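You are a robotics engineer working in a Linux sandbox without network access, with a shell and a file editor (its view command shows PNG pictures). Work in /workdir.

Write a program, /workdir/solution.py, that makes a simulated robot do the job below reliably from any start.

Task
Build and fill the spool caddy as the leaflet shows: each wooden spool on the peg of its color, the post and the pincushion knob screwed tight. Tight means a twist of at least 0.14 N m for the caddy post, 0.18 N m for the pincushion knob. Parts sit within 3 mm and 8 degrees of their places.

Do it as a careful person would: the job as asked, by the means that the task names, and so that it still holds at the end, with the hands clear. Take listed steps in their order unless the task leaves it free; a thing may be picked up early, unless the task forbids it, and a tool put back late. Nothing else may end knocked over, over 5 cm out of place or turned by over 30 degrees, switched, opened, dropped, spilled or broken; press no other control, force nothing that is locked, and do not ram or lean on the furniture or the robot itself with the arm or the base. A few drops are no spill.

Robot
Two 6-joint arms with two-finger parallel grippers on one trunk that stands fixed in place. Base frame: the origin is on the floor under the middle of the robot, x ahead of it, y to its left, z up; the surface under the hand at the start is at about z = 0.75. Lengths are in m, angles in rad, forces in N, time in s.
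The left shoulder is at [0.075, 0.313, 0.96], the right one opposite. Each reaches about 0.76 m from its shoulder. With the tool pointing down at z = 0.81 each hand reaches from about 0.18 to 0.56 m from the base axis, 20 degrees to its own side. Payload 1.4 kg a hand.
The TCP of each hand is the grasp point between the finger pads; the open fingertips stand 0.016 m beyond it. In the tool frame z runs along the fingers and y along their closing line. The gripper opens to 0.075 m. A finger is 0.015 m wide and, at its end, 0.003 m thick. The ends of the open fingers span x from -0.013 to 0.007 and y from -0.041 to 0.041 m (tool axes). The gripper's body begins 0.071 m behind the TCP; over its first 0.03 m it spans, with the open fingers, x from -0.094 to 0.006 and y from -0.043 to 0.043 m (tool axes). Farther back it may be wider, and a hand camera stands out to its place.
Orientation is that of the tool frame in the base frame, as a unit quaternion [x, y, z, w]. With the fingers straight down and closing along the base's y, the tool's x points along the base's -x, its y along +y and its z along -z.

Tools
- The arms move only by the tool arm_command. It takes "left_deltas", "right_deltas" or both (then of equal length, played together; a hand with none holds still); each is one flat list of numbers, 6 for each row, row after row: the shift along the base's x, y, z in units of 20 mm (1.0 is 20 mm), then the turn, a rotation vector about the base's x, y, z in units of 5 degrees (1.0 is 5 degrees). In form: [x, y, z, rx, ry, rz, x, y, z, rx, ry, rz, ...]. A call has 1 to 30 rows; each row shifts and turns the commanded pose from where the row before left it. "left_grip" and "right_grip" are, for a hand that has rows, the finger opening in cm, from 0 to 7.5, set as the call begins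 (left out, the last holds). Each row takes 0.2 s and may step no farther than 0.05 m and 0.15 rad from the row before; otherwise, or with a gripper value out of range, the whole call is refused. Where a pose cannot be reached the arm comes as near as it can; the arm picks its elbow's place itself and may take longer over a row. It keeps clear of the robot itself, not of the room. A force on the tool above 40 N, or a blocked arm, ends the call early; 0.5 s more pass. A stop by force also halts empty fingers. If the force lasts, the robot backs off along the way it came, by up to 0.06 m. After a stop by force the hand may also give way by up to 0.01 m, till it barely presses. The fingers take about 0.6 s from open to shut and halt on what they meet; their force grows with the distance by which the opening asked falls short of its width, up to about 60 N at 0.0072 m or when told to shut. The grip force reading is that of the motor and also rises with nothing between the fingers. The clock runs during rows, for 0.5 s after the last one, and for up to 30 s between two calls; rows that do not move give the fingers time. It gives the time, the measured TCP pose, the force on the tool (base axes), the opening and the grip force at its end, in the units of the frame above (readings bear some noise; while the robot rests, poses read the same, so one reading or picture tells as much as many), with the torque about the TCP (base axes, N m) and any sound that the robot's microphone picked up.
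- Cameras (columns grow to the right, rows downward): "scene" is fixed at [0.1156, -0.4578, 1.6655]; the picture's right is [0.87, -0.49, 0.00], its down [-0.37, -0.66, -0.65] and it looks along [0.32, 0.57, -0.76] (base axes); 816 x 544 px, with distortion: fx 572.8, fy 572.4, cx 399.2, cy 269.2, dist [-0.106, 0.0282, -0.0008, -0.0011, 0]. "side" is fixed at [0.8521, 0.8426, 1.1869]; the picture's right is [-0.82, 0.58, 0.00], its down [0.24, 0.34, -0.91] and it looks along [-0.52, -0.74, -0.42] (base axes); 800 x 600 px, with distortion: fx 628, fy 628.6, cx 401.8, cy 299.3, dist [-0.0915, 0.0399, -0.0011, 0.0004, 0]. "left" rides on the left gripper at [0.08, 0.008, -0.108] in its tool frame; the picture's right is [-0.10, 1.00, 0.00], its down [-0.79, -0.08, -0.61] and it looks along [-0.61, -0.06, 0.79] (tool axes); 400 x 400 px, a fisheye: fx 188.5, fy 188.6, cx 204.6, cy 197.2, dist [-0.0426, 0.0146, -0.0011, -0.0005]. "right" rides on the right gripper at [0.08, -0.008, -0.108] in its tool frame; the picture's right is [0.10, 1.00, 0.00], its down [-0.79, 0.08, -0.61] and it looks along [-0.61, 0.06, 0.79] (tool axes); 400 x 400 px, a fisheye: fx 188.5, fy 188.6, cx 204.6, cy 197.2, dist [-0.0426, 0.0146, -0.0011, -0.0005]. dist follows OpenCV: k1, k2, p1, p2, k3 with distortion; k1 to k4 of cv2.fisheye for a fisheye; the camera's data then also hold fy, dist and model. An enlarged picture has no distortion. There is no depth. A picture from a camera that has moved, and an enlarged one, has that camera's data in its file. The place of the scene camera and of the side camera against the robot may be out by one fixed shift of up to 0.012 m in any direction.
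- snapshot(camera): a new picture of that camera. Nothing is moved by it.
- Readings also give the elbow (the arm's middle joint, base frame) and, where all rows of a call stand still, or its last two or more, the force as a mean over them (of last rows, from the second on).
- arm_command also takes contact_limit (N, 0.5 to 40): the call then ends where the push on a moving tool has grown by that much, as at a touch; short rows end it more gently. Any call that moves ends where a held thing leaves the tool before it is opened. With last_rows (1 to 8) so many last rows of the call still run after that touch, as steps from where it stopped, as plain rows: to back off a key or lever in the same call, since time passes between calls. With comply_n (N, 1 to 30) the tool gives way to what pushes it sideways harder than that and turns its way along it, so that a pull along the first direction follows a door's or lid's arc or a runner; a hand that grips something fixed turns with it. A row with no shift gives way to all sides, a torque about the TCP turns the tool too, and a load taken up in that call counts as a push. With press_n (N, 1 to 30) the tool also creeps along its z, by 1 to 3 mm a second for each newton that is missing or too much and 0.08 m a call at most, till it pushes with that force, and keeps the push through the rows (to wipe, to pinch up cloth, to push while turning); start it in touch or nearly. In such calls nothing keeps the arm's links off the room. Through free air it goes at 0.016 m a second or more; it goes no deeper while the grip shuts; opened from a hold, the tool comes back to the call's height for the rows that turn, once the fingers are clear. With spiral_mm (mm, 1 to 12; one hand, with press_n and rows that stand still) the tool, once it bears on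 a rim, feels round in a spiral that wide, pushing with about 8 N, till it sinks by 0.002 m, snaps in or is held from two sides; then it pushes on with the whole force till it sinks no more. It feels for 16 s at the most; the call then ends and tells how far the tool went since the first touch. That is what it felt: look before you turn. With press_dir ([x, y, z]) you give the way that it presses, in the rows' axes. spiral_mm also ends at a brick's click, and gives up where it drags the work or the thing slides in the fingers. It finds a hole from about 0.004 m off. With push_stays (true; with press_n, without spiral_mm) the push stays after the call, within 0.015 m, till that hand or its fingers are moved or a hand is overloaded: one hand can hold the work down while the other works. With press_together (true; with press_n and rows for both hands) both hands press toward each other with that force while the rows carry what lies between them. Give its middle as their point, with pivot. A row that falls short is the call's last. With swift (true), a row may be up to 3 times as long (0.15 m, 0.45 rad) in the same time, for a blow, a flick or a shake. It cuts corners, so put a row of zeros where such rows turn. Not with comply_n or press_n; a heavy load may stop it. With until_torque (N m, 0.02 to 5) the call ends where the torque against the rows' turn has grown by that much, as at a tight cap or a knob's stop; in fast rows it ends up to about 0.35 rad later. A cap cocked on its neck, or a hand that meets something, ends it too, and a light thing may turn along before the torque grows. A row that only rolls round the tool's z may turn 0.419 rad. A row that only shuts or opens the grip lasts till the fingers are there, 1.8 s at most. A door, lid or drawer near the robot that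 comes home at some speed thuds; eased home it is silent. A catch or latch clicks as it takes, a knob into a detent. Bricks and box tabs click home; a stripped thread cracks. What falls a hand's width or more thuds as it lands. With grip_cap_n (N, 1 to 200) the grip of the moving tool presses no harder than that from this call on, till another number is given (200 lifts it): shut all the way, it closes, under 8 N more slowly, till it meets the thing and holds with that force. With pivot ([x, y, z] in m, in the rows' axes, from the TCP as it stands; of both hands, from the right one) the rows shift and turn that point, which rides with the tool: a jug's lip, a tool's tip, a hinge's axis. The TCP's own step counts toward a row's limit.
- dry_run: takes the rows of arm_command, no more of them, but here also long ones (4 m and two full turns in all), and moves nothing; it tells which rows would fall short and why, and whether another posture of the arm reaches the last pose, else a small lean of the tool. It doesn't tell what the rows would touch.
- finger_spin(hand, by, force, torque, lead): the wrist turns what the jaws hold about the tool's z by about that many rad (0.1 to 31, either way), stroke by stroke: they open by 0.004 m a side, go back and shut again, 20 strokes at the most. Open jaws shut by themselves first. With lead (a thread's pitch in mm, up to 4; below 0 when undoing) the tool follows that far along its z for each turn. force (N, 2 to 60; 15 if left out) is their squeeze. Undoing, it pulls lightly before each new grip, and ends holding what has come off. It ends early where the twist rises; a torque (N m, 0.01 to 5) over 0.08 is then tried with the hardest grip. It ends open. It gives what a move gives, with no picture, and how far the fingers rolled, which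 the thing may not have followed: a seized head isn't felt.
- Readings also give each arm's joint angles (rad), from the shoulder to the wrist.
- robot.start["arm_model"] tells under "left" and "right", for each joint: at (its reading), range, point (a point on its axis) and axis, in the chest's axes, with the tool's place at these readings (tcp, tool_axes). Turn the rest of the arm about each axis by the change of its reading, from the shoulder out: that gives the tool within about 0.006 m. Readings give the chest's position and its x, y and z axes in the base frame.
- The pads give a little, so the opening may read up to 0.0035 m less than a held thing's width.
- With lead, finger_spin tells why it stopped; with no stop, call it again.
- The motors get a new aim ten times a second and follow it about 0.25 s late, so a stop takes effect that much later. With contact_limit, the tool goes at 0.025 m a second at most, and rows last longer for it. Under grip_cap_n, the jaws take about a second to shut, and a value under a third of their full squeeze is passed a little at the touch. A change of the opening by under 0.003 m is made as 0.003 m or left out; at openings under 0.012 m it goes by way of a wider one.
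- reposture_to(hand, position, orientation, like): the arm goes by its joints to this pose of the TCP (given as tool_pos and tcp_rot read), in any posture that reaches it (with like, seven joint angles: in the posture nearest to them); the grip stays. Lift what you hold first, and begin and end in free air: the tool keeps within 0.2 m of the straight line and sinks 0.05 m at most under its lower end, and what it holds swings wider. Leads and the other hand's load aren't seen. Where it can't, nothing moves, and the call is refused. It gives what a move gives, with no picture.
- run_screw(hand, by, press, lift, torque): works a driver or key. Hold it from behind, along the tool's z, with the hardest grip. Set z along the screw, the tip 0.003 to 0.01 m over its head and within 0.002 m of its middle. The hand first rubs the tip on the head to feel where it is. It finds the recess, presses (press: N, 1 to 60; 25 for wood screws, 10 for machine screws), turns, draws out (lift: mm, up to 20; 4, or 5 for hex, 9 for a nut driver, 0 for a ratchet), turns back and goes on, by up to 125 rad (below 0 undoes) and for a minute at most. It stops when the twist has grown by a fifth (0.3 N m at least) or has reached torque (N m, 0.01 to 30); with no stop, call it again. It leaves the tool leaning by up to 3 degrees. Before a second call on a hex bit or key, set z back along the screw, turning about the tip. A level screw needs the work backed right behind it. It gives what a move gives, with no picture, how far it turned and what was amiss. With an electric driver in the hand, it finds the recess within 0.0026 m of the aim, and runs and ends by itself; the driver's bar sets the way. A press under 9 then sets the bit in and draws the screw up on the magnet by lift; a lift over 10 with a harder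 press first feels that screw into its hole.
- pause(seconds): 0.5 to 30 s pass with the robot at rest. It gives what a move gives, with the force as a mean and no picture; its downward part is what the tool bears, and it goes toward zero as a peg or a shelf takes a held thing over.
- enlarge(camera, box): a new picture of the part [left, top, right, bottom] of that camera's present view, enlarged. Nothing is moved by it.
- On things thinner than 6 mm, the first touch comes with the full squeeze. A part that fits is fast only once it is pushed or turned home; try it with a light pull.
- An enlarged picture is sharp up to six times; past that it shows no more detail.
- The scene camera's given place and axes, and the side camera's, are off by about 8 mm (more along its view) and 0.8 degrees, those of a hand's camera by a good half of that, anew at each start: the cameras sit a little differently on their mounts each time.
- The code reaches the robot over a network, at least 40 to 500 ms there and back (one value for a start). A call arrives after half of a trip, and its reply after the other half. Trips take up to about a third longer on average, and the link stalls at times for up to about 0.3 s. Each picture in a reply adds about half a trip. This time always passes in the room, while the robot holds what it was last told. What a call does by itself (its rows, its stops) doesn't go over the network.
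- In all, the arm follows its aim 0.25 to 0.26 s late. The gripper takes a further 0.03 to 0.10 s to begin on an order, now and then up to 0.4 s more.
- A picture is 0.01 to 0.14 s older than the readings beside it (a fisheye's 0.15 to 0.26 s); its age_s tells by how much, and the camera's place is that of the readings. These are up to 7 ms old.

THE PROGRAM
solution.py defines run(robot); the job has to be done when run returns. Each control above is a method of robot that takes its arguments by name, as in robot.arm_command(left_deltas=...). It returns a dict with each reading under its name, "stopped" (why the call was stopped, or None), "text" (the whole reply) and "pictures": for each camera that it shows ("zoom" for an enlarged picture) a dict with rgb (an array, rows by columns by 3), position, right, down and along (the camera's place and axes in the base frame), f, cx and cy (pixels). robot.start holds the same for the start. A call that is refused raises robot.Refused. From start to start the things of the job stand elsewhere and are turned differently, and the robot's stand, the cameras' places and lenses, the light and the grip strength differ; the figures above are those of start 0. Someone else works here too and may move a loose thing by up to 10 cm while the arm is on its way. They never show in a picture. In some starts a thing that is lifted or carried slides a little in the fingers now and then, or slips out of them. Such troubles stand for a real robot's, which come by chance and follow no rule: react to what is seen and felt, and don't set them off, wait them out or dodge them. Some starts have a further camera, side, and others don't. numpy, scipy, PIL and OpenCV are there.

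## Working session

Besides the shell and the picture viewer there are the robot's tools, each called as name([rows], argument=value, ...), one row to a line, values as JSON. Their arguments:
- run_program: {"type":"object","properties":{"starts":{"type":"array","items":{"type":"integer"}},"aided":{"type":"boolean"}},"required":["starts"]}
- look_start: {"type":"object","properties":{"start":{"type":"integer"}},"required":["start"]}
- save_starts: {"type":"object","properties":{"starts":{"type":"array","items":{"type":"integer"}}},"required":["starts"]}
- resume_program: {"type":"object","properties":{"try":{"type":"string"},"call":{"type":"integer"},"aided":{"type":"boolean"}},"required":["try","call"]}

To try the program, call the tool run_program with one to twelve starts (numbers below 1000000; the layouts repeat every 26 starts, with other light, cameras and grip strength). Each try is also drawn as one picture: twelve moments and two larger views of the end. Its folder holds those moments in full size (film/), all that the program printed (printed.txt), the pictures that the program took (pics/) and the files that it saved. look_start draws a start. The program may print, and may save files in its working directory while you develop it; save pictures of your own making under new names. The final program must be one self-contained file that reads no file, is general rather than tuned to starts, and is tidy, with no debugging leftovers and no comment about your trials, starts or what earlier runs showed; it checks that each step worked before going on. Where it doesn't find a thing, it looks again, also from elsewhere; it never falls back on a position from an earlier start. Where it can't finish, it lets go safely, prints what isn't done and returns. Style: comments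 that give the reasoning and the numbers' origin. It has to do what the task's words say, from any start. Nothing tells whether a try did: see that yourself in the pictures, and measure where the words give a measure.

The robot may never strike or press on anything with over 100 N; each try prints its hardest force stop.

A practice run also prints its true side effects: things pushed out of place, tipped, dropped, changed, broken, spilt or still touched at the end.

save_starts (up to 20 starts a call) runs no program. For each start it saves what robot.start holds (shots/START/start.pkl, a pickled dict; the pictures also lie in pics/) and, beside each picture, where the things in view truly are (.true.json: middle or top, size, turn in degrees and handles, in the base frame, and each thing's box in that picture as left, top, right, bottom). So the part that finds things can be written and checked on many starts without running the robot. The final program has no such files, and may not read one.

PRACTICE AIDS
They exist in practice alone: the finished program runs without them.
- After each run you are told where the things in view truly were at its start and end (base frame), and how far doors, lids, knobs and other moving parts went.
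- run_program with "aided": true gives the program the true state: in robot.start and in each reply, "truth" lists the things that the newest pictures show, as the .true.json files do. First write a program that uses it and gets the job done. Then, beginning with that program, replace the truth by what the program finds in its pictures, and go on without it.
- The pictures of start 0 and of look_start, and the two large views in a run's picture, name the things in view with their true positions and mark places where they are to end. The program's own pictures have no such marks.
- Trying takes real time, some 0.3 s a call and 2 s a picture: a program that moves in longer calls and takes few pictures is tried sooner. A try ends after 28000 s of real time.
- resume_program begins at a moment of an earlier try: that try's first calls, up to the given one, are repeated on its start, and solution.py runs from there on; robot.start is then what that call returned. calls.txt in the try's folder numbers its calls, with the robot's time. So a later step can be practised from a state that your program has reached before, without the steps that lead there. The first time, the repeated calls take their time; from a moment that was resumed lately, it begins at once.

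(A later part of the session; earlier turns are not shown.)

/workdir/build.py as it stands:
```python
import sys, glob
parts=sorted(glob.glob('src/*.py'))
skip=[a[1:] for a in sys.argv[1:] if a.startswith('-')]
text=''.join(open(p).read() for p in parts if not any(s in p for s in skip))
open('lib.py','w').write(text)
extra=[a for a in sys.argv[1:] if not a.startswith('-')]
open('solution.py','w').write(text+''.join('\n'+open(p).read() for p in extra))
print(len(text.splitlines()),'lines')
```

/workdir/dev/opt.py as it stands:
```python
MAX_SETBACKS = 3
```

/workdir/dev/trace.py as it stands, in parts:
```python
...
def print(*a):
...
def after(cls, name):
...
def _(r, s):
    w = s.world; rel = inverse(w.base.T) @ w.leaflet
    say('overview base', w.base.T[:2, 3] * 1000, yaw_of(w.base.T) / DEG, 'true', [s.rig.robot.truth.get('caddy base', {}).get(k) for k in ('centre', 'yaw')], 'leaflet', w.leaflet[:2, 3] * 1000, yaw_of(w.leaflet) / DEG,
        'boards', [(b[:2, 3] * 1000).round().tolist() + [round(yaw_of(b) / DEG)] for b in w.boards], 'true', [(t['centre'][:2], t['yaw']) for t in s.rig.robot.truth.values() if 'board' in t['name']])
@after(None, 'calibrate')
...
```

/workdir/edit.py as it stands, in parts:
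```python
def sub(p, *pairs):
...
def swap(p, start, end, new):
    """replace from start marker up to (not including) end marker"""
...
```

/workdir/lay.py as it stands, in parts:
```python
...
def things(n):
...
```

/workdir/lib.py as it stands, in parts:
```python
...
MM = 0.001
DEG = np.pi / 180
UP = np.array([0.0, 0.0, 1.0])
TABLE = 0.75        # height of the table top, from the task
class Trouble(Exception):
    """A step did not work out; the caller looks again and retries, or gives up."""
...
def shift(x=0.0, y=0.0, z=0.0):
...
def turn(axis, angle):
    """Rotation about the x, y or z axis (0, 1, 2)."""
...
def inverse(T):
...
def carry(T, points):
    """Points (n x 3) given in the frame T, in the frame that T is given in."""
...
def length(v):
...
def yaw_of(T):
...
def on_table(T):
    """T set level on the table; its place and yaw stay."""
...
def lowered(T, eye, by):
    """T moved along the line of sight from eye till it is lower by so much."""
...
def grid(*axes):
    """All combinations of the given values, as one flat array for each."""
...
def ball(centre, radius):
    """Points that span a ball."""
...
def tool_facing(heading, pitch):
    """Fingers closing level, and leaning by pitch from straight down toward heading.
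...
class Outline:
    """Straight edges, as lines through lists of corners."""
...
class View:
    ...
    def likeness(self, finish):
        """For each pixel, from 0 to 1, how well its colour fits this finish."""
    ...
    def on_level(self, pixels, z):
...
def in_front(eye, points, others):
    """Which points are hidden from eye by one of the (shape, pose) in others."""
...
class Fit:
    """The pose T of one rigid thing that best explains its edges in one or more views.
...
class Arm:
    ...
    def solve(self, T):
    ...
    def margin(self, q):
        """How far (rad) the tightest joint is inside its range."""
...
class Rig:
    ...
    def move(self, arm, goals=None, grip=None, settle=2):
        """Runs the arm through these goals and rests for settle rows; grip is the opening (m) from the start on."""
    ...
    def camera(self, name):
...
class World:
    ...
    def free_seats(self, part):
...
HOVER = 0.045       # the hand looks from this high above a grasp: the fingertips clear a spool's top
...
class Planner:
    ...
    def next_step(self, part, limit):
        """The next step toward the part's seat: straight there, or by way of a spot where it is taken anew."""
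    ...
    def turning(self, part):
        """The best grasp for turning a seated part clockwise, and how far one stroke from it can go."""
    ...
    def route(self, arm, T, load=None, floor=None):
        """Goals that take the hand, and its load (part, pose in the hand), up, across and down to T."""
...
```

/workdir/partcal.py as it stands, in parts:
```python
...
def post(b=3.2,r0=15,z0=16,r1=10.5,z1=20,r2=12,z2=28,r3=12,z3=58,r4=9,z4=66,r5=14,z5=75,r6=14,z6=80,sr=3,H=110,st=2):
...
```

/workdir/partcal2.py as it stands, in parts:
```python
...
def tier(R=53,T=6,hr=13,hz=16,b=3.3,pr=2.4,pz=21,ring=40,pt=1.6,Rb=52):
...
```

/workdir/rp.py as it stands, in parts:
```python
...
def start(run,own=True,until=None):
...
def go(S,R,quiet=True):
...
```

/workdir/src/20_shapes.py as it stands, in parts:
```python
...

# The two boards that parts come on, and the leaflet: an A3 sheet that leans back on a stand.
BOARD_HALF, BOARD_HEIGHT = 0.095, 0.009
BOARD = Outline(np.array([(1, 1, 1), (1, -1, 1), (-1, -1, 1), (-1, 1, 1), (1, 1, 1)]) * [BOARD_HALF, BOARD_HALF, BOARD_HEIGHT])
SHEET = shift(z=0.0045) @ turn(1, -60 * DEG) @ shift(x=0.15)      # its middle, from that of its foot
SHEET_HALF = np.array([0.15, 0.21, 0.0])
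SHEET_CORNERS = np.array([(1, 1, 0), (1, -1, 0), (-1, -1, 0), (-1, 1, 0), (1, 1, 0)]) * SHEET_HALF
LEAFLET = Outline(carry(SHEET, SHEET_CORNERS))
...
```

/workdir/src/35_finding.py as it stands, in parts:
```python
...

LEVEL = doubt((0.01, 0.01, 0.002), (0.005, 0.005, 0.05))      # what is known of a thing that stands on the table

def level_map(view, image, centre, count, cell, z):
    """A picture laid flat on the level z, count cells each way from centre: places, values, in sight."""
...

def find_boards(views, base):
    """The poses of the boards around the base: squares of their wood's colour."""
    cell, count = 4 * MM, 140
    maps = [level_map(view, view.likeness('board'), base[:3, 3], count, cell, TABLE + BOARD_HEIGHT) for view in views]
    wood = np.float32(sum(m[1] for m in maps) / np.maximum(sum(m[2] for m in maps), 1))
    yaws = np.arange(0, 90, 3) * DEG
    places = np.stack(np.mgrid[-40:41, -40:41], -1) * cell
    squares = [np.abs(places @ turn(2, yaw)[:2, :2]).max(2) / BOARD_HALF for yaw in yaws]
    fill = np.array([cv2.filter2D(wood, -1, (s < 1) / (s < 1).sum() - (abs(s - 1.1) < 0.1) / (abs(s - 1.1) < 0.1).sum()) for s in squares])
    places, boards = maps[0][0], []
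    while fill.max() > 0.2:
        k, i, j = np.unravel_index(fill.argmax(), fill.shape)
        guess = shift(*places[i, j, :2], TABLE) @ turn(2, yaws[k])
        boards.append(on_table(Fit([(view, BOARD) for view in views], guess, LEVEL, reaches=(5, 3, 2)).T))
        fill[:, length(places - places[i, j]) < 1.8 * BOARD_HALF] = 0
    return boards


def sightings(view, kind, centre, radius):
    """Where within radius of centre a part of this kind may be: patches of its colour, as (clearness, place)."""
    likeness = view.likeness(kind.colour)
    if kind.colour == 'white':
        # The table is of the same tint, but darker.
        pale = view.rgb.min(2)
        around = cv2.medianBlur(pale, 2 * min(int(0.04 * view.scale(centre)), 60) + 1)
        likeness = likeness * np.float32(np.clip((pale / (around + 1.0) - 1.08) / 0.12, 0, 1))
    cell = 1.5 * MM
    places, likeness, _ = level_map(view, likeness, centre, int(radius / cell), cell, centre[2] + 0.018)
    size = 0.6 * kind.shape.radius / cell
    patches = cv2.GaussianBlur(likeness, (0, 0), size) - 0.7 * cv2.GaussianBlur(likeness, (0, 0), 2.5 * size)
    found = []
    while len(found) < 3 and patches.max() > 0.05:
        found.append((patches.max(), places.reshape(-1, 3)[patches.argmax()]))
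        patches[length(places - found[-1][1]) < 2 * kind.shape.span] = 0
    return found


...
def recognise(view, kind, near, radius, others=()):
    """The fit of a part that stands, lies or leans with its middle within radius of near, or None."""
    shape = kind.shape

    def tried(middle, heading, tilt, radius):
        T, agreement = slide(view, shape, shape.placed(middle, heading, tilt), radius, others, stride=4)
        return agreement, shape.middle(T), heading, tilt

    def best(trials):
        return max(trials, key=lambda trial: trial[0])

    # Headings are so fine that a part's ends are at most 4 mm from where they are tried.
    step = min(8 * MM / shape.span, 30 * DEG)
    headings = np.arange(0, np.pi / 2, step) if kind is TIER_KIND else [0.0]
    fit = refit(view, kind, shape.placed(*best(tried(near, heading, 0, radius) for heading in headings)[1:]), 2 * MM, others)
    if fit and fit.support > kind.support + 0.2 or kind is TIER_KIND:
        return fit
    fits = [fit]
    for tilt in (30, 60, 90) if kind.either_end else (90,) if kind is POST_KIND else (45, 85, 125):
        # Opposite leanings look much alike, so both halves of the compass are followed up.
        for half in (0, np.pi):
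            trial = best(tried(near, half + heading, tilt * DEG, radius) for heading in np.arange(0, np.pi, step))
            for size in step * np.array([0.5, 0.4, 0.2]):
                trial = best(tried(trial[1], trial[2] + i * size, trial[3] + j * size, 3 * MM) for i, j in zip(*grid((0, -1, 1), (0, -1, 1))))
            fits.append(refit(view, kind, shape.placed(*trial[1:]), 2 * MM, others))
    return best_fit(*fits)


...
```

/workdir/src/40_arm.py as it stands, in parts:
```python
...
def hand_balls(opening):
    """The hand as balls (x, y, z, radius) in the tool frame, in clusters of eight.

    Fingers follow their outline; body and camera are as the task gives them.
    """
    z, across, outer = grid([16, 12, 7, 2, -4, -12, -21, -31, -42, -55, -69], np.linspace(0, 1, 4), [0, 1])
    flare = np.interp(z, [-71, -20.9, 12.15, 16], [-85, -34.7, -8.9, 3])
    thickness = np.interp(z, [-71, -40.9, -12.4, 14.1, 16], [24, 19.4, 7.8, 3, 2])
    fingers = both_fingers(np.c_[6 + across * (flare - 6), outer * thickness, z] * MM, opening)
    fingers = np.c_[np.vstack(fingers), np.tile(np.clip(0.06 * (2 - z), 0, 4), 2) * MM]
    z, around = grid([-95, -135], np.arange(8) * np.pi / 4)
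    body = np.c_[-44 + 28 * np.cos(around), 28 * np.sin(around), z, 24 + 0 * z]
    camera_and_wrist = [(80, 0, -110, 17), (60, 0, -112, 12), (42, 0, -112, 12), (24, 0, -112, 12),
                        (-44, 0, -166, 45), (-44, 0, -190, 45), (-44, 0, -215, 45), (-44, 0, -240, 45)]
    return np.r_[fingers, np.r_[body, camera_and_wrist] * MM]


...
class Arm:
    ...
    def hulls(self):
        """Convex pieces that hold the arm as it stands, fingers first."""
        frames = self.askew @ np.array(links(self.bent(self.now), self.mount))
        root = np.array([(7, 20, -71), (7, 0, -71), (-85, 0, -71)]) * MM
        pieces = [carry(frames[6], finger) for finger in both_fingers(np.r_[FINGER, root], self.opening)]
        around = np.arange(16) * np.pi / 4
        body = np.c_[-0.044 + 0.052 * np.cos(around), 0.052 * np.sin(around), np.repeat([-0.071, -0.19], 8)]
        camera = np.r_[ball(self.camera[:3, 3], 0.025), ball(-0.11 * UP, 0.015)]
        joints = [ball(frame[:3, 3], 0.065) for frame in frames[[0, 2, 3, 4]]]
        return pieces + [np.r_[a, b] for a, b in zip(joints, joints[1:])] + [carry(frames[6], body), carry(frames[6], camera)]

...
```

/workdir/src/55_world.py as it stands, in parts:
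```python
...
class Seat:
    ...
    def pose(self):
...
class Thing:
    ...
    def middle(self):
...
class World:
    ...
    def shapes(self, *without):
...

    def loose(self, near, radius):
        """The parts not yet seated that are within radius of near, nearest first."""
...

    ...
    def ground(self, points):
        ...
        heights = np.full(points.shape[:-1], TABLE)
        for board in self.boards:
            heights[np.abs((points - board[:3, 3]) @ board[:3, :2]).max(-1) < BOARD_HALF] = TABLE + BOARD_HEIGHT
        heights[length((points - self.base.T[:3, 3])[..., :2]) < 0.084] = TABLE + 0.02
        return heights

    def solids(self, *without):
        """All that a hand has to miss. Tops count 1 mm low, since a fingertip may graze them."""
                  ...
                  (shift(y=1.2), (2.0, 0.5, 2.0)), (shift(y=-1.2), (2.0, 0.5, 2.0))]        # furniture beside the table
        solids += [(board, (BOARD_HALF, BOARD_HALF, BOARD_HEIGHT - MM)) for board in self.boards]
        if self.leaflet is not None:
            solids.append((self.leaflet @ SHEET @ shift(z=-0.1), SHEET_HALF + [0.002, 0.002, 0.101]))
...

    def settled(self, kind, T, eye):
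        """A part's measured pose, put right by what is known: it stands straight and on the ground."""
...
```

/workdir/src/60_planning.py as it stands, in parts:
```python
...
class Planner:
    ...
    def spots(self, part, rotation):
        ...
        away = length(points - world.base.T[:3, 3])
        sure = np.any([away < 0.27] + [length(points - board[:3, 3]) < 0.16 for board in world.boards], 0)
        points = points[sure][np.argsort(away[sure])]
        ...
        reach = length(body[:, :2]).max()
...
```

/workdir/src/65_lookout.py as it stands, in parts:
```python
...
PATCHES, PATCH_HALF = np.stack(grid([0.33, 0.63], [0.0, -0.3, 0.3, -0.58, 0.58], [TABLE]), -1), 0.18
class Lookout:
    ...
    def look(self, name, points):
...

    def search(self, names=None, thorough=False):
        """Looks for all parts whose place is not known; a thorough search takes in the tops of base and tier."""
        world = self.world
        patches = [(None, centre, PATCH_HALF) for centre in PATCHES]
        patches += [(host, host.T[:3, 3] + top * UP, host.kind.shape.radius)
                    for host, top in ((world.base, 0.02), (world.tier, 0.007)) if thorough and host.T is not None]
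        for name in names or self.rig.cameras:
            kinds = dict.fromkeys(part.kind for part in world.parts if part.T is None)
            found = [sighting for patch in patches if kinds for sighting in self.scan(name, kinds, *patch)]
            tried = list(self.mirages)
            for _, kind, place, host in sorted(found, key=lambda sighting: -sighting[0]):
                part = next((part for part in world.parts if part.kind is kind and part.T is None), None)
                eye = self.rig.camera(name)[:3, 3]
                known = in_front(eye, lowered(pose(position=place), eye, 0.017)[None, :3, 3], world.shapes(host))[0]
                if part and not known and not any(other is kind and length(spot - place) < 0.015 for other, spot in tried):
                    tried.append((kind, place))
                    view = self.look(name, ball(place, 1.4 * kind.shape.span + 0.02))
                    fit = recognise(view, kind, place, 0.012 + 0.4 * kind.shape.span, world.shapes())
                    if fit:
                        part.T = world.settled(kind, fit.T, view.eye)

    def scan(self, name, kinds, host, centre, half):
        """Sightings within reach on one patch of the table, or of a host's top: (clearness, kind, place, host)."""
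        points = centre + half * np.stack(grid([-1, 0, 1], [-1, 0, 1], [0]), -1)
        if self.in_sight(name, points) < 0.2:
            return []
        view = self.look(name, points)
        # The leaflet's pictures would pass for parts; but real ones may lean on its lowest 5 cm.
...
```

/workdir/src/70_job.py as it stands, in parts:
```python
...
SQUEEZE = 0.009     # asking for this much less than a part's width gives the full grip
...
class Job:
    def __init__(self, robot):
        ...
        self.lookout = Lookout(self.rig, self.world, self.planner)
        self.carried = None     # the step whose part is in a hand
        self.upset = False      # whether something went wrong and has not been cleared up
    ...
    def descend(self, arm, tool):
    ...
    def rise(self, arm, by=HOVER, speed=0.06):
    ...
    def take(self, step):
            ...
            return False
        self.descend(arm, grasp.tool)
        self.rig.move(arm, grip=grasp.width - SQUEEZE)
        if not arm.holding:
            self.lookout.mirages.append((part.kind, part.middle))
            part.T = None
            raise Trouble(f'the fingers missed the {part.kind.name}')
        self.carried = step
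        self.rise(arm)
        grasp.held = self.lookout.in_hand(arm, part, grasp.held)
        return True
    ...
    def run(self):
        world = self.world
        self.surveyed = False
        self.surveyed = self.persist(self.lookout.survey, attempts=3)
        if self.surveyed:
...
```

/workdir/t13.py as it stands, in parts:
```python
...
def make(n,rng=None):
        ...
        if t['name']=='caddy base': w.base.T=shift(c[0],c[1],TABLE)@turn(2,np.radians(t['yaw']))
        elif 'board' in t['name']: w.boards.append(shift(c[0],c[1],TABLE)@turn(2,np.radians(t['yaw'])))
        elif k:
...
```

```bash
cd /workdir && python3 pics.py 018_start4 68-93 && python3 - <<'E'
import cv2
im=cv2.imread('/workdir/v/pics.png'); print(im.shape)
E
python3 lay.py 2>/dev/null | head -5; python3 - <<'E'
import sys; sys.path.insert(0,'/workdir')
from lay import things
for n in (0,4,9,12):
    print(n,[(t['name'].split()[-1] if 'spool' not in t['name'] or 'board' in t['name'] else t['name'].split()[0],[round(x*1000) for x in t['centre']],round(t['tilt'])) for t in things(n)])
E
```

```text
(1624, 1400, 3)
0 [('base', [523, 92, 775], 0), ('green', [516, 353, 779], 0), ('white', [470, 315, 779], 0), ('red', [697, 357, 770], 0), ('purple', [486, 437, 764], 90), ('yellow', [525, 298, 779], 0), ('blue', [638, 457, 770], 0), ('orange', [379, 264, 770], 0), ('tier', [498, -105, 769], 0), ('bobbin', [454, -234, 765], 0), ('bobbin', [506, -221, 765], 0), ('bobbin', [433, -338, 756], 0), ('thimble', [548, -241, 770], 0), ('post', [612, 270, 772], 87), ('knob', [601, -133, 781], 0), ('board', [530, 315, 754], 0)]
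4 [('base', [521, 18, 775], 0), ('green', [460, 307, 779], 0), ('white', [472, 248, 779], 0), ('red', [609, 278, 779], 0), ('purple', [519, 318, 779], 0), ('yellow', [531, 260, 779], 0), ('blue', [681, 319, 770], 0), ('orange', [525, 471, 770], 0), ('tier', [498, -155, 769], 0), ('bobbin', [442, -285, 765], 0), ('bobbin', [510, -297, 765], 0), ('bobbin', [300, -35, 756], 0), ('thimble', [588, -299, 770], 0), ('post', [331, 377, 764], 91), ('knob', [768, -232, 772], 0), ('board', [531, 260, 754], 0)]
9 [('base', [546, 125, 775], 0), ('green', [463, 439, 779], 0), ('white', [461, 379, 779], 0), ('red', [648, 490, 770], 0), ('purple', [459, 507, 764], 90), ('yellow', [521, 377, 779], 0), ('blue', [753, 410, 770], 0), ('orange', [302, 156, 770], 0), ('tier', [538, -64, 769], 0), ('bobbin', [451, -165, 765], 0), ('bobbin', [501, -158, 765], 0), ('bobbin', [415, 89, 756], 0), ('thimble', [368, -226, 761], 0), ('post', [575, 308, 773], 91), ('knob', [729, -154, 772], 0), ('board', [540, -95, 758], 0)]
12 [('base', [520, 293, 775], 0), ('green', [230, 478, 770], 0), ('white', [322, 414, 779], 0), ('red', [428, 571, 770], 0), ('purple', [299, 494, 779], 0), ('yellow', [364, 456, 779], 0), ('blue', [437, 406, 779], 0), ('orange', [354, 299, 770], 0), ('tier', [639, 136, 769], 0), ('bobbin', [709, -19, 760], 90), ('bobbin', [695, 83, 765], 0), ('bobbin', [696, 242, 765], 0), ('thimble', [534, 116, 761], 0), ('post', [493, 482, 764], 91), ('knob', [444, 113, 772], 0), ('board', [364, 456, 754], 0)]
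```

View /workdir/v/pics.png

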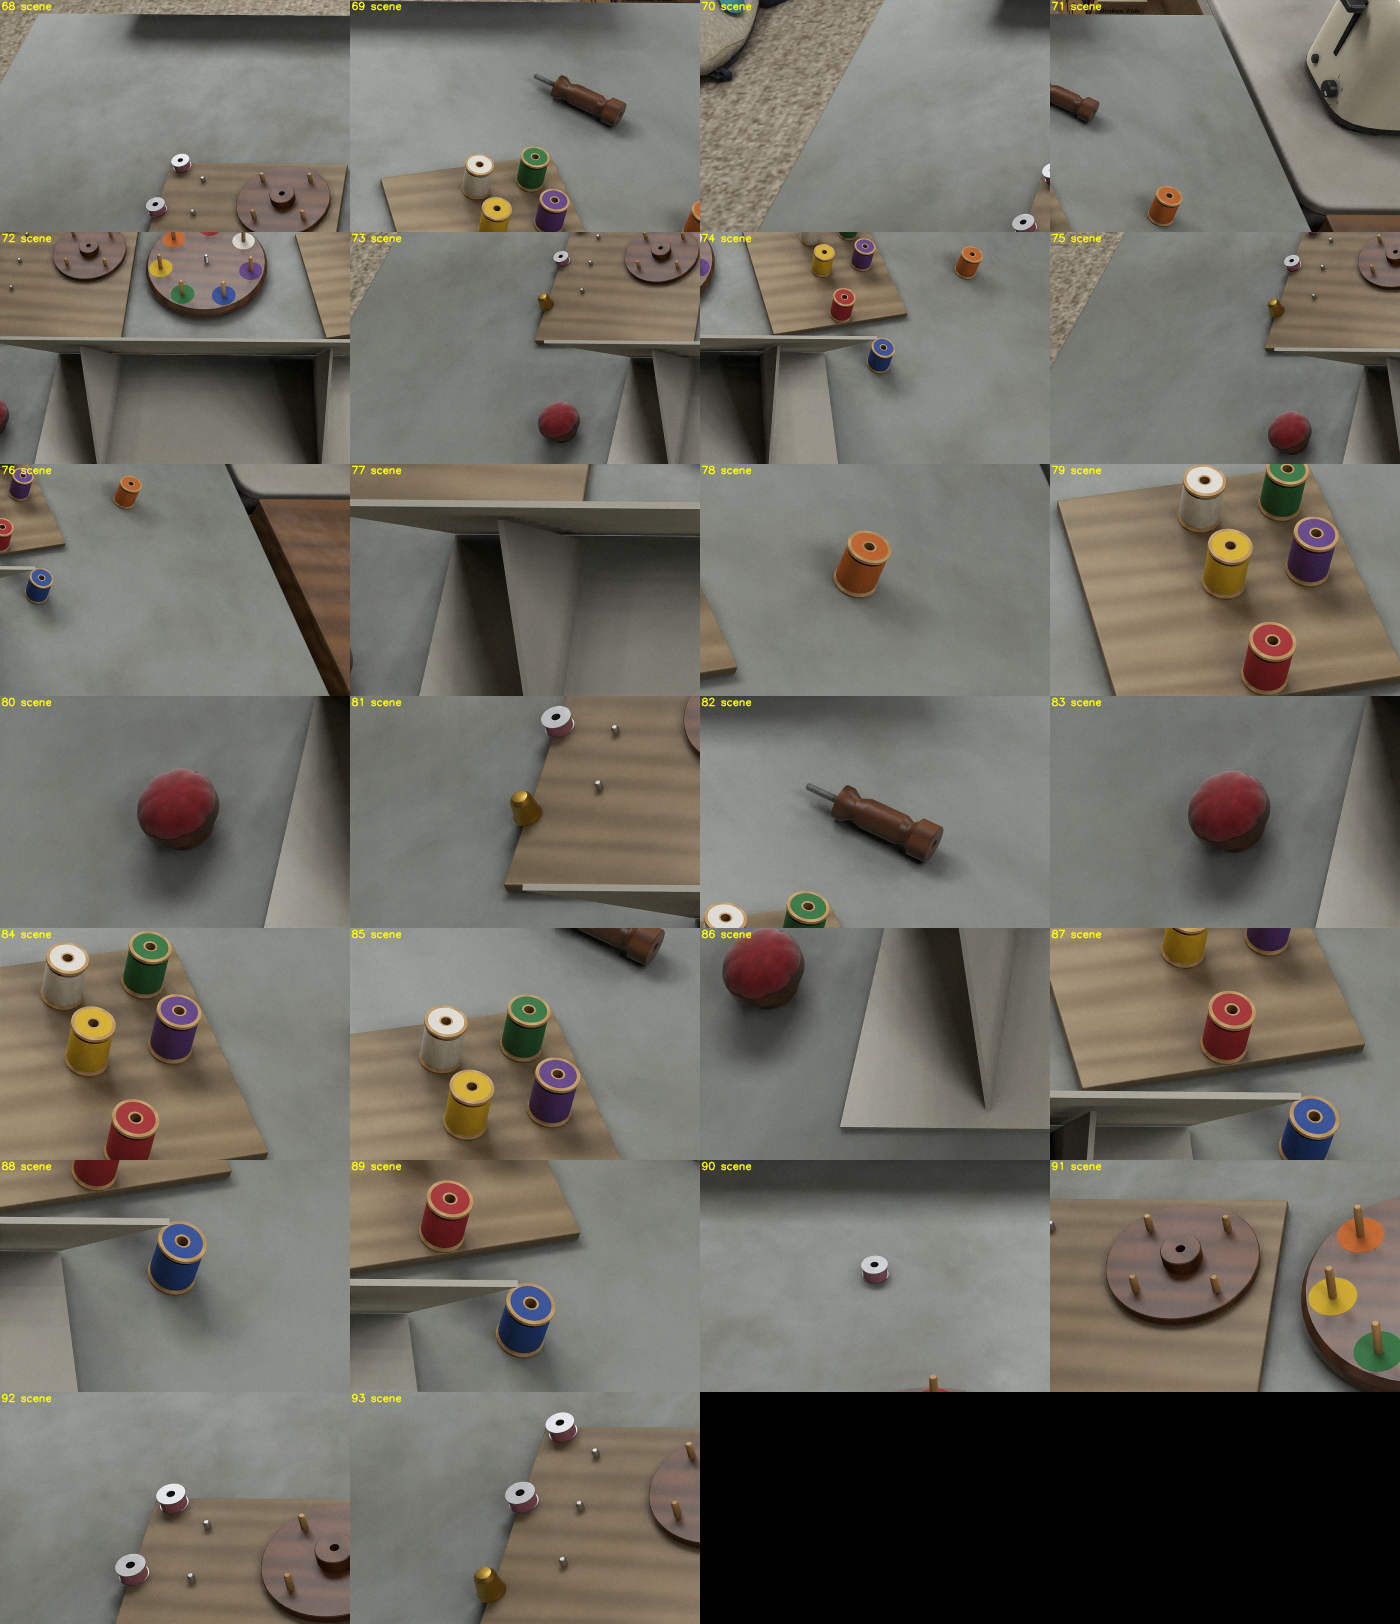

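```bash
cd /workdir && cat > t17.py <<'E'
from rp import *
S,R=start('018_start4',until=95)
V={}
@S.after(S.Rig,'look')
def _(r,s,name,points): V[R.n]=r
job=go(S,R)
print(sorted(V)[-5:])
v=V[sorted(V)[-1]]
im=cv2.resize(v.rgb[...,::-1],None,fx=1.5,fy=1.5); cv2.imwrite('v/a.png',im)
for px in [(596,1453),(580,1505),(563,1560)]:
    p=(np.array(px)-[350,1392])*816/350
    print(v.on_level(p,0.75+0.016))
B=S.Outline(np.array([(1, 1, 1), (1, -1, 1), (-1, -1, 1), (-1, 1, 1), (1, 1, 1)]) * [0.105,0.105,0.009])
f=S.Fit([(V[k],B) for k in sorted(V)[-4:]],S.shift(0.539,-0.192,0.75),S.LEVEL,reaches=(14,10,8,6,4,3,2)); print(f.T,f.support)
E
python3 t17.py
```

```text
end of log at 95
[90, 91, 92, 93, 94]
[ 0.47 -0.25  0.77]
[ 0.52 -0.25  0.77]
[ 0.57 -0.25  0.77]
[[ 1.   -0.01 -0.    0.54]
 [ 0.01  1.   -0.   -0.19]
 [ 0.    0.    1.    0.75]
 [ 0.    0.    0.    1.  ]] 0.7081459804339278
```

```bash
cd /workdir && cat >> t17.py <<'E'
np.set_printoptions(precision=4)
for px in [(596,1451),(580,1503),(563,1559)]:
    p=(np.array(px)-[350,1392])*816/350
    print(S.carry(S.inverse(f.T),v.on_level(p,0.75+0.016)[None]))
E
python3 t17.py | tail -3
```

```text
[[-0.0723 -0.0582  0.0185]]
[[-0.023  -0.0585  0.0184]]
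[[ 0.0268 -0.0586  0.0184]]
```

```bash
cd /workdir && python3 - <<'E'
from edit import *
sub('20_shapes.py',
("""# The two boards that parts come on, and the leaflet: an A3 sheet that leans back on a stand.
BOARD_HALF, BOARD_HEIGHT = 0.095, 0.009
BOARD = Outline(np.array([(1, 1, 1), (1, -1, 1), (-1, -1, 1), (-1, 1, 1), (1, 1, 1)]) * [BOARD_HALF, BOARD_HALF, BOARD_HEIGHT])
SHEET =""",
"""SQUARE = np.array([(1, 1, 0), (1, -1, 0), (-1, -1, 0), (-1, 1, 0), (1, 1, 0)])

# The two square boards that parts come on. The larger one has three short pins along one side.
BOARD_HALVES, BOARD_HEIGHT = (0.095, 0.105), 0.009
BOARD_PINS = shift(np.array([-0.071, -0.021, 0.029]), -0.059, BOARD_HEIGHT)

# The leaflet: an A3 sheet that leans back on a stand.
SHEET ="""),
("SHEET_CORNERS = np.array([(1, 1, 0), (1, -1, 0), (-1, -1, 0), (-1, 1, 0), (1, 1, 0)]) * SHEET_HALF","SHEET_CORNERS = SQUARE * SHEET_HALF"))
swap('35_finding.py','def find_boards','def sightings','''def find_boards(views, base):
    """The boards around the base, as (pose, half side): squares of their wood's colour."""
    cell, count = 4 * MM, 140
    maps = [level_map(view, view.likeness('board'), base[:3, 3], count, cell, TABLE + BOARD_HEIGHT) for view in views]
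    places, wood = maps[0][0], np.float32(sum(m[1] for m in maps) / np.maximum(sum(m[2] for m in maps), 1))
    halves, yaws = grid(BOARD_HALVES, np.arange(0, 90, 3) * DEG)
    offsets = np.stack(np.mgrid[-40:41, -40:41], -1) * cell
    squares = [np.abs(offsets @ turn(2, yaw)[:2, :2]).max(2) / half for half, yaw in zip(halves, yaws)]
    fill = np.array([cv2.filter2D(wood, -1, (s < 1) / (s < 1).sum() - (abs(s - 1.1) < 0.1) / (abs(s - 1.1) < 0.1).sum()) for s in squares])
    fill[:, (places[..., 0] < 0.25) | (np.abs(places[..., 1]) > 0.62)] = 0      # beyond the table, wood is furniture
    boards = []
    while fill.max() > 0.2:
        k, i, j = np.unravel_index(fill.argmax(), fill.shape)
        guess = shift(*places[i, j, :2], TABLE) @ turn(2, yaws[k])
        fits = [(Fit([(view, Outline(SQUARE * half + BOARD_HEIGHT * UP)) for view in views], guess, LEVEL, reaches=(8, 5, 3, 2)), half)
                for half in BOARD_HALVES]
        fit, half = max(fits, key=lambda trial: trial[0].support)
        boards.append((on_table(fit.T), half))
        fill[:, length(places - places[i, j]) < 1.8 * half] = 0
    return boards


''')
sub('55_world.py',
("""        for board in self.boards:
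            heights[np.abs((points - board[:3, 3]) @ board[:3, :2]).max(-1) < BOARD_HALF] = TABLE + BOARD_HEIGHT""",
"""        for board, half in self.boards:
            heights[np.abs((points - board[:3, 3]) @ board[:3, :2]).max(-1) < half] = TABLE + BOARD_HEIGHT"""),
("""        solids += [(board, (BOARD_HALF, BOARD_HALF, BOARD_HEIGHT - MM)) for board in self.boards]
""","""        for board, half in self.boards:
            solids.append((board, (half, half, BOARD_HEIGHT - MM)))
            # The pins are too small to be told from afar, so all four sides are taken to have them.
            solids += [(board @ turn(2, side * np.pi / 2) @ pin, (0.003, 0.006)) for side in range(4) for pin in BOARD_PINS if half > 0.1]
"""))
sub('60_planning.py',("< 0.16 for board in world.boards]","< 0.16 for board, _ in world.boards]"))
sub('40_arm.py',
("[16, 12, 7, 2, -4, -12, -21, -31, -42, -55, -69]","[16, 12, 7, 2, -4, -12, -21, -32, -44, -57, -69]"),
("np.interp(z, [-71, -20.9, 12.15, 16], [-85, -34.7, -8.9, 3])","np.interp(z, [-57, -20.9, 12.15, 16], [-93, -34.7, -8.9, 3])"),
("np.interp(z, [-71, -40.9, -12.4, 14.1, 16], [24, 19.4, 7.8, 3, 2])","np.interp(z, [-57, -40.9, -12.4, 14.1, 16], [24, 19.4, 7.8, 3, 2])"),
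("root = np.array([(7, 20, -71), (7, 0, -71), (-85, 0, -71)]) * MM","root = np.array([(7, 27, -59), (7, 20, -71), (7, 0, -71), (-96, 0, -71), (-96, 0, -57), (-96, 20, -57)]) * MM"))
sub('70_job.py',
("""        self.descend(arm, grasp.tool)
        self.rig.move(arm, grip=grasp.width - SQUEEZE)
        if not arm.holding:""","""        self.descend(arm, grasp.tool)
        if (arm.tool - grasp.tool)[2, 3] > 0.005:
            raise Trouble(f'the hand does not get down to the {part.kind.name}')
        self.rig.move(arm, grip=grasp.width - SQUEEZE)
        if not arm.holding:"""),
("""        self.carried = step
        self.rise(arm)
""","""        # Along the pads the part sits off by as much as the hand did; across them it was centred.
        grasp.held = pose(position=(inverse(arm.tool) @ grasp.tool)[:3, 3] * [1, 0, 1]) @ grasp.held
        self.carried = step
        self.rise(arm)
"""),
("""        self.surveyed = False
        self.surveyed = self""","""        self.surveyed = self"""),
("""        self.carried = None     # the step""","""        self.surveyed = False
        self.carried = None     # the step"""))
swap('65_lookout.py','    def search(','    def scan(','''    def search(self, names=None, thorough=False):
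        """Looks for all parts whose place is not known; a thorough search takes in the tops of base and tier."""
        world, doubtful = self.world, []
        patches = [(None, centre, PATCH_HALF) for centre in PATCHES]
        patches += [(host, host.T[:3, 3] + top * UP, host.kind.shape.radius)
                    for host, top in ((world.base, 0.02), (world.tier, 0.007)) if thorough and host.T is not None]
        for name in names or self.rig.cameras:
            kinds = dict.fromkeys(part.kind for part in world.parts if part.T is None)
            found = [sighting for patch in patches if kinds for sighting in self.scan(name, kinds, *patch)]
            tried = list(self.mirages)
            for _, kind, place, host in sorted(found, key=lambda sighting: -sighting[0]):
                eye = self.rig.camera(name)[:3, 3]
                known = in_front(eye, lowered(pose(position=place), eye, 0.017)[None, :3, 3], world.shapes(host))[0]
                if world.missing(kind) and not known and not any(other is kind and length(spot - place) < 0.015 for other, spot in tried):
                    tried.append((kind, place))
                    view = self.look(name, ball(place, 1.4 * kind.shape.span + 0.02))
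                    fit = recognise(view, kind, place, 0.012 + 0.4 * kind.shape.span, world.shapes())
                    if fit and fit.support > kind.support + SURE:
                        world.missing(kind).T = world.settled(kind, fit.T, view.eye)
                    elif fit:
                        doubtful.append((fit.support, kind, world.settled(kind, fit.T, view.eye)))
        # Weak fits count only where no camera has found anything better.
        for _, kind, T in sorted(doubtful, key=lambda sighting: -sighting[0]):
            if world.missing(kind) and not world.loose(kind.shape.middle(T), 0.015):
                world.missing(kind).T = T

''')
sub('55_world.py',("""    def loose(self, near""","""    def missing(self, kind):
        \"\"\"A part of this kind whose place is not known, or None.\"\"\"
        return next((part for part in self.parts if part.kind is kind and part.T is None), None)

    def loose(self, near"""))
sub('35_finding.py',("""LEVEL = doubt""","""SURE = 0.2      # a fit that has this much more support than its kind needs is beyond doubt
LEVEL = doubt"""),("fit.support > kind.support + 0.2 or","fit.support > kind.support + SURE or"))
sub('/workdir/dev/trace.py',("[(b[:2, 3] * 1000).round().tolist() + [round(yaw_of(b) / DEG)] for b in w.boards]","[(b[:2, 3] * 1000).round().tolist() + [round(yaw_of(b) / DEG), h] for b, h in w.boards]"))
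sub('/workdir/t13.py',("w.boards.append(shift(c[0],c[1],TABLE)@turn(2,np.radians(t['yaw'])))","w.boards.append((shift(c[0],c[1],TABLE)@turn(2,np.radians(t['yaw'])),t['size'][0]/2))"))
E
python3 build.py dev/log.py dev/trace.py dev/opt.py && cat > t18.py <<'E'
from rp import *
S,R=start(sys.argv[1],own=False,until=int(sys.argv[2]))
go(S,R,False)
E
export OMP_NUM_THREADS=1; (python3 t18.py 018_start4 68 | cut -c1-300) & (python3 t13.py 0 4 9 12); wait
```

```text
2110 lines
[13] overview base [523.35  13.07] -91.15 true [[0.521, 0.018, 0.775], -92.0] leaflet [658.56  29.95] -0.04 boards [[544.0, -199.0, 0, 0.105], [531.0, 255.0, 11, 0.095]] true [([0.531, 0.26], -79.0)]
[59] calib left 9 rms [0.31 0.18 0.26 0.04 0.05 0.06] offset [  5.39   9.66  -0.18   4.39   1.94 -46.69]
[59] calib right 9 rms [0.21 0.23 0.3  0.05 0.05 0.03] offset [-7.5   6.26 -3.76 -0.52 46.29 14.5 ]
[67] overview base [520.08  21.38] -91.08 true [[0.521, 0.018, 0.775], -92.0] leaflet [655.33  38.41] 0.06 boards [[540.0, -191.0, 1, 0.105], [527.0, 263.0, 11, 0.095]] true [([0.531, 0.26], -79.0), ([0.54, -0.195], -90.0)]
end of log at 68
0 pos87:L2/l110,27 gre:L0 yel:L0 ora:L0 red:L0 whi:L0 pur90:L3 blu:L0 tie:R0 pin:R0/l110,45 bob:NOWAYL2 bob:R3 bob:T90 R3 thi:R4 | 15s 2s
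4 pos91:L1/l110,27 gre:L2 yel:L0 ora:L0 red:L0 whi:L0 pur:L0 blu:L0 tie:L0 pin:FAIL(0)/l110,45 bob:L2 bob:R3 bob:L4 thi:R1 | 15s 2s
9 pos91:L2/l110,27 gre:L1 yel:L0 ora:R0 red:L0 whi:L0 pur90:L1 blu:L1 tie:L0 pin:R0/l110,45 bob:L2 bob:T45 R2 bob:T90 R2 thi:L1 | 22s 3s
12 pos91:LfL1/l110,27 gre:L0 yel:L0 ora:L0 red:L0 whi:L0 pur:L0 blu:L0 tie:L0 pin:L0/l110,45 bob90:RfL2 bob:L2 bob:T90 L3 thi:L1 | 30s 9s
```

```bash
cd /workdir && export OMP_NUM_THREADS=1; cat > t19.py <<'E'
from t13 import *
w,arms=make(0); P=Planner(w,arms)
for p in w.parts[:10]:
    p.seat=w.free_seats(p)[0]; p.T=p.seat.pose; p.tight=True
p=w.parts[10]; s=P.next_step(p,4); arm=s.grasp.arm
print(p.middle,s.cost,arm.solve(s.grasp.tool),arm.solve(s.goal@inverse(s.grasp.held)))
arm.goal=P.route(arm,shift(z=HOVER)@s.grasp.tool)[-1]; print('ok')
T=shift(z=s.seat.peg+0.012)@s.goal@inverse(s.grasp.held)
print(arm.margin(arm.solve(T)))
arm.goal=P.route(arm,T,(p,s.grasp.held))[-1]
E
python3 t19.py 2>&1 | tail -5
```

```text
[ 0.45 -0.23  0.76] 1.9566173644519445 [-0.95  1.18 -0.55  0.05  0.06 -0.05] [-0.33  0.31  0.52 -0.15 -0.16  0.14]
ok
0.8762102232095652
```

```bash
cd /workdir && export OMP_NUM_THREADS=1; cat > t19.py <<'E'
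from t13 import *
w,arms=make(0); P=Planner(w,arms)
for p in w.parts[:10]:
    p.seat=w.free_seats(p)[0]; p.T=p.seat.pose; p.tight=True
g,st=P.turning(w.knob); arm=g.arm
arm.goal=arm.solve(shift(z=HOVER)@g.tool); print(arm.name,arm.goal)
p=w.parts[10]; s=P.next_step(p,4); arm=s.grasp.arm
for a in (arm.goal, arm.solve(shift(z=HOVER)@w.post.T@shift(z=0.04)@tool_facing(0,0.7))):
    arm.goal=a
    try: print(len(P.route(arm,shift(z=HOVER)@s.grasp.tool)))
    except Trouble as e: print(e)
E
python3 t19.py 2>&1 | tail -5; sed -i 's/^MAX_SETBACKS = 3/MAX_SETBACKS = 4/' dev/opt.py; python3 build.py dev/log.py dev/trace.py dev/opt.py
```

```text
left [-0.51  0.79 -0.72  1.19  0.44 -0.96]
20
21
2110 lines
```

run_program(starts=[4,0,9,3], aided=true)

```text
start 4: the program ran to its end; ended at 544 s after 403 calls; force stops 0; side effects: sc yellow is still touched; sc yellow does not stay where it was left; picture: runs/019_start4/film.png
truly, at the start (base frame, m): caddy base middle [0.521, 0.018, 0.775], turned -92.0 degrees; green wooden spool middle [0.46, 0.307, 0.779], turned -169.0 degrees; white wooden spool middle [0.472, 0.248, 0.779], turned -169.0 degrees; red wooden spool middle [0.609, 0.278, 0.779], turned 176.0 degrees; purple wooden spool middle [0.519, 0.318, 0.779], turned -169.0 degrees; yellow wooden spool middle [0.531, 0.26, 0.779], turned -169.0 degrees; blue wooden spool middle [0.681, 0.319, 0.77], turned 92.0 degrees; orange wooden spool middle [0.525, 0.471, 0.77], turned 166.0 degrees; upper caddy tier middle [0.498, -0.155, 0.769], turned -90.0 degrees; pink-wound steel bobbin middle [0.442, -0.285, 0.765], turned -82.0 degrees; pink-wound steel bobbin middle [0.51, -0.297, 0.765], turned 20.0 degrees; pink-wound steel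 bobbin middle [0.3, -0.035, 0.756], turned -26.0 degrees; brass thimble middle [0.588, -0.299, 0.77], turned 146.0 degrees; caddy post middle [0.331, 0.377, 0.764], turned 156.0 degrees; pincushion knob middle [0.768, -0.232, 0.772], turned 23.0 degrees; spool board middle [0.531, 0.26, 0.754], turned -79.0 degrees
truly, at the end (base frame, m): caddy base middle [0.523, 0.018, 0.775], turned 146.0 degrees; green wooden spool middle [0.467, -0.016, 0.79], turned 164.0 degrees; white wooden spool middle [0.472, 0.248, 0.779], turned -169.0 degrees; red wooden spool middle [0.609, 0.278, 0.779], turned 176.0 degrees; purple wooden spool middle [0.519, 0.318, 0.779], turned -169.0 degrees; yellow wooden spool middle [0.46, 0.044, 0.83], turned 147.0 degrees; blue wooden spool middle [0.681, 0.319, 0.77], turned 92.0 degrees; orange wooden spool middle [0.525, 0.471, 0.77], turned 166.0 degrees; upper caddy tier middle [0.498, -0.155, 0.769], turned -90.0 degrees; pink-wound steel bobbin middle [0.442, -0.285, 0.765], turned -82.0 degrees; pink-wound steel bobbin middle [0.51, -0.297, 0.765], turned 20.0 degrees; pink-wound steel bobbin middle [0.3, -0.035, 0.756], turned -26.0 degrees; brass thimble middle [0.588, -0.299, 0.77], turned 146.0 degrees; caddy post middle [0.523, 0.018, 0.825], turned 44.0 degrees; pincushion knob middle [0.768, -0.232, 0.772], turned 23.0 degrees; spool board middle [0.531, 0.26, 0.754], turned -79.0 degrees
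Setback: the yellow spool is not to be seen in the hand.
Setback: the yellow spool is not to be seen in the hand.
Setback: the yellow spool is not to be seen in the hand.
Setback: the yellow spool is not to be seen in the hand.

start 0: the program ran to its end; ended at 806 s after 715 calls; force stops 0; side effects: sc tier is still touched; sc tier does not stay where it was left; picture: runs/019_start0/film.png
truly, at the start (base frame, m): caddy base middle [0.523, 0.092, 0.775], turned -101.0 degrees; green wooden spool middle [0.516, 0.353, 0.779], turned -168.0 degrees; white wooden spool middle [0.47, 0.315, 0.779], turned 180.0 degrees; red wooden spool middle [0.697, 0.357, 0.77], turned 95.0 degrees; purple wooden spool middle [0.486, 0.437, 0.764], turned 4.0 degrees; yellow wooden spool middle [0.525, 0.298, 0.779], turned -5.0 degrees; blue wooden spool middle [0.638, 0.457, 0.77], turned -156.0 degrees; orange wooden spool middle [0.379, 0.264, 0.77], turned -92.0 degrees; upper caddy tier middle [0.498, -0.105, 0.769], turned -90.0 degrees; pink-wound steel bobbin middle [0.454, -0.234, 0.765], turned -163.0 degrees; pink-wound steel bobbin middle [0.506, -0.221, 0.765], turned -90.0 degrees; pink-wound steel bobbin middle [0.433, -0.338, 0.756], turned 144.0 degrees; brass thimble middle [0.548, -0.241, 0.77], turned 180.0 degrees; caddy post middle [0.612, 0.27, 0.772], turned -32.0 degrees; pincushion knob middle [0.601, -0.133, 0.781], turned 55.0 degrees; spool board middle [0.53, 0.315, 0.754], turned -90.0 degrees
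truly, at the end (base frame, m): caddy base middle [0.522, 0.097, 0.775], turned 133.0 degrees; green wooden spool middle [0.459, 0.077, 0.79], turned 156.0 degrees; white wooden spool middle [0.587, 0.087, 0.79], turned 146.0 degrees; red wooden spool middle [0.57, 0.142, 0.79], turned 58.0 degrees; purple wooden spool middle [0.555, 0.04, 0.79], turned 169.0 degrees; yellow wooden spool middle [0.467, 0.134, 0.79], turned -21.0 degrees; blue wooden spool middle [0.498, 0.036, 0.79], turned 156.0 degrees; orange wooden spool middle [0.516, 0.162, 0.79], turned -106.0 degrees; upper caddy tier middle [0.524, 0.098, 0.894], turned -47.0 degrees; pink-wound steel bobbin middle [0.454, -0.234, 0.765], turned -163.0 degrees; pink-wound steel bobbin middle [0.506, -0.221, 0.765], turned -90.0 degrees; pink-wound steel bobbin middle [0.433, -0.338, 0.756], turned 144.0 degrees; brass thimble middle [0.548, -0.241, 0.77], turned 180.0 degrees; caddy post middle [0.522, 0.097, 0.825], turned 16.0 degrees; pincushion knob middle [0.601, -0.133, 0.781], turned 55.0 degrees; spool caddy leaflet middle [0.763, 0.075, 0.883], turned -89.0 degrees
Setback: the caddy has shifted.
Setback: the purple spool cannot be lined up with its peg.
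Setback: the upper tier cannot be lined up with its peg.
Setback: the upper tier cannot be lined up with its peg.

start 9: the program ran to its end; ended at 1038 s after 745 calls; force stops 0; side effects: sc purple is still touched; picture: runs/019_start9/film.png
truly, at the start (base frame, m): caddy base middle [0.546, 0.125, 0.775], turned -97.0 degrees; green wooden spool middle [0.463, 0.439, 0.779], turned 179.0 degrees; white wooden spool middle [0.461, 0.379, 0.779], turned 179.0 degrees; red wooden spool middle [0.648, 0.49, 0.77], turned -100.0 degrees; purple wooden spool middle [0.459, 0.507, 0.764], turned -179.0 degrees; yellow wooden spool middle [0.521, 0.377, 0.779], turned 179.0 degrees; blue wooden spool middle [0.753, 0.41, 0.77], turned 105.0 degrees; orange wooden spool middle [0.302, 0.156, 0.77], turned 117.0 degrees; upper caddy tier middle [0.538, -0.064, 0.769], turned -20.0 degrees; pink-wound steel bobbin middle [0.451, -0.165, 0.765], turned 52.0 degrees; pink-wound steel bobbin middle [0.501, -0.158, 0.765], turned 16.0 degrees; pink-wound steel bobbin middle [0.415, 0.089, 0.756], turned 36.0 degrees; brass thimble middle [0.368, -0.226, 0.761], turned 156.0 degrees; caddy post middle [0.575, 0.308, 0.773], turned 36.0 degrees; pincushion knob middle [0.729, -0.154, 0.772], turned -160.0 degrees; bobbin board middle [0.54, -0.095, 0.758], turned -90.0 degrees
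truly, at the end (base frame, m): caddy base middle [0.546, 0.127, 0.775], turned -174.0 degrees; green wooden spool middle [0.524, 0.065, 0.79], turned 136.0 degrees; white wooden spool middle [0.593, 0.173, 0.79], turned 150.0 degrees; red wooden spool middle [0.539, 0.192, 0.79], turned -134.0 degrees; purple wooden spool middle [0.613, 0.124, 0.82], turned 159.0 degrees; yellow wooden spool middle [0.484, 0.105, 0.79], turned 157.0 degrees; blue wooden spool middle [0.753, 0.41, 0.77], turned 105.0 degrees; orange wooden spool middle [0.49, 0.162, 0.79], turned 128.0 degrees; upper caddy tier middle [0.538, -0.064, 0.769], turned -20.0 degrees; pink-wound steel bobbin middle [0.451, -0.165, 0.765], turned 52.0 degrees; pink-wound steel bobbin middle [0.501, -0.158, 0.765], turned 16.0 degrees; pink-wound steel bobbin middle [0.415, 0.089, 0.756], turned 36.0 degrees; brass thimble middle [0.368, -0.226, 0.761], turned 156.0 degrees; caddy post middle [0.546, 0.127, 0.825], turned 102.0 degrees; pincushion knob middle [0.729, -0.154, 0.772], turned -160.0 degrees; spool caddy leaflet middle [0.765, 0.149, 0.883], turned -91.0 degrees
Setback: the yellow spool is not to be seen in the hand.
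Setback: the orange spool cannot be lined up with its peg.
Setback: the orange spool is not to be seen in the hand.
Setback: the purple spool cannot be lined up with its peg.

start 3: the program ran to its end; ended at 275 s after 210 calls; force stops 0; side effects: none; picture: runs/019_start3/film.png
truly, at the start (base frame, m): caddy base middle [0.549, 0.089, 0.775], turned -83.0 degrees; green wooden spool middle [0.45, 0.449, 0.764], turned 0.0 degrees; white wooden spool middle [0.47, 0.315, 0.779], turned 180.0 degrees; red wooden spool middle [0.311, 0.132, 0.77], turned 20.0 degrees; purple wooden spool middle [0.53, 0.375, 0.779], turned 180.0 degrees; yellow wooden spool middle [0.535, 0.33, 0.779], turned -88.0 degrees; blue wooden spool middle [0.32, 0.229, 0.77], turned -173.0 degrees; orange wooden spool middle [0.768, 0.338, 0.77], turned 170.0 degrees; upper caddy tier middle [0.498, -0.105, 0.769], turned -90.0 degrees; pink-wound steel bobbin middle [0.506, -0.24, 0.765], turned 119.0 degrees; pink-wound steel bobbin middle [0.525, -0.189, 0.765], turned -132.0 degrees; pink-wound steel bobbin middle [0.31, -0.027, 0.756], turned -35.0 degrees; brass thimble middle [0.637, -0.237, 0.77], turned -13.0 degrees; caddy post middle [0.57, 0.507, 0.764], turned 87.0 degrees; pincushion knob middle [0.377, -0.268, 0.772], turned 75.0 degrees; bobbin board middle [0.54, -0.145, 0.758], turned -90.0 degrees
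truly, at the end (base frame, m): caddy base middle [0.549, 0.089, 0.775], turned -83.0 degrees; green wooden spool middle [0.432, 0.001, 0.77], turned -141.0 degrees; white wooden spool middle [0.386, 0.046, 0.77], turned 139.0 degrees; red wooden spool middle [0.311, 0.132, 0.77], turned 20.0 degrees; purple wooden spool middle [0.388, 0.136, 0.77], turned 90.0 degrees; yellow wooden spool middle [0.387, -0.045, 0.77], turned -138.0 degrees; blue wooden spool middle [0.32, 0.229, 0.77], turned -173.0 degrees; orange wooden spool middle [0.768, 0.338, 0.77], turned 170.0 degrees; upper caddy tier middle [0.498, -0.105, 0.769], turned -90.0 degrees; pink-wound steel bobbin middle [0.506, -0.24, 0.765], turned 119.0 degrees; pink-wound steel bobbin middle [0.525, -0.189, 0.765], turned -132.0 degrees; pink-wound steel bobbin middle [0.31, -0.027, 0.756], turned -35.0 degrees; brass thimble middle [0.637, -0.237, 0.77], turned -13.0 degrees; caddy post middle [0.57, 0.507, 0.764], turned 87.0 degrees; pincushion knob middle [0.377, -0.268, 0.772], turned 75.0 degrees; spool board middle [0.53, 0.315, 0.754], turned -90.0 degrees
Setback: no hand can get at the caddy post.
Setback: the green spool is not to be seen in the hand.
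Setback: no hand can get at the caddy post.
Setback: no hand can get at the caddy post.
```

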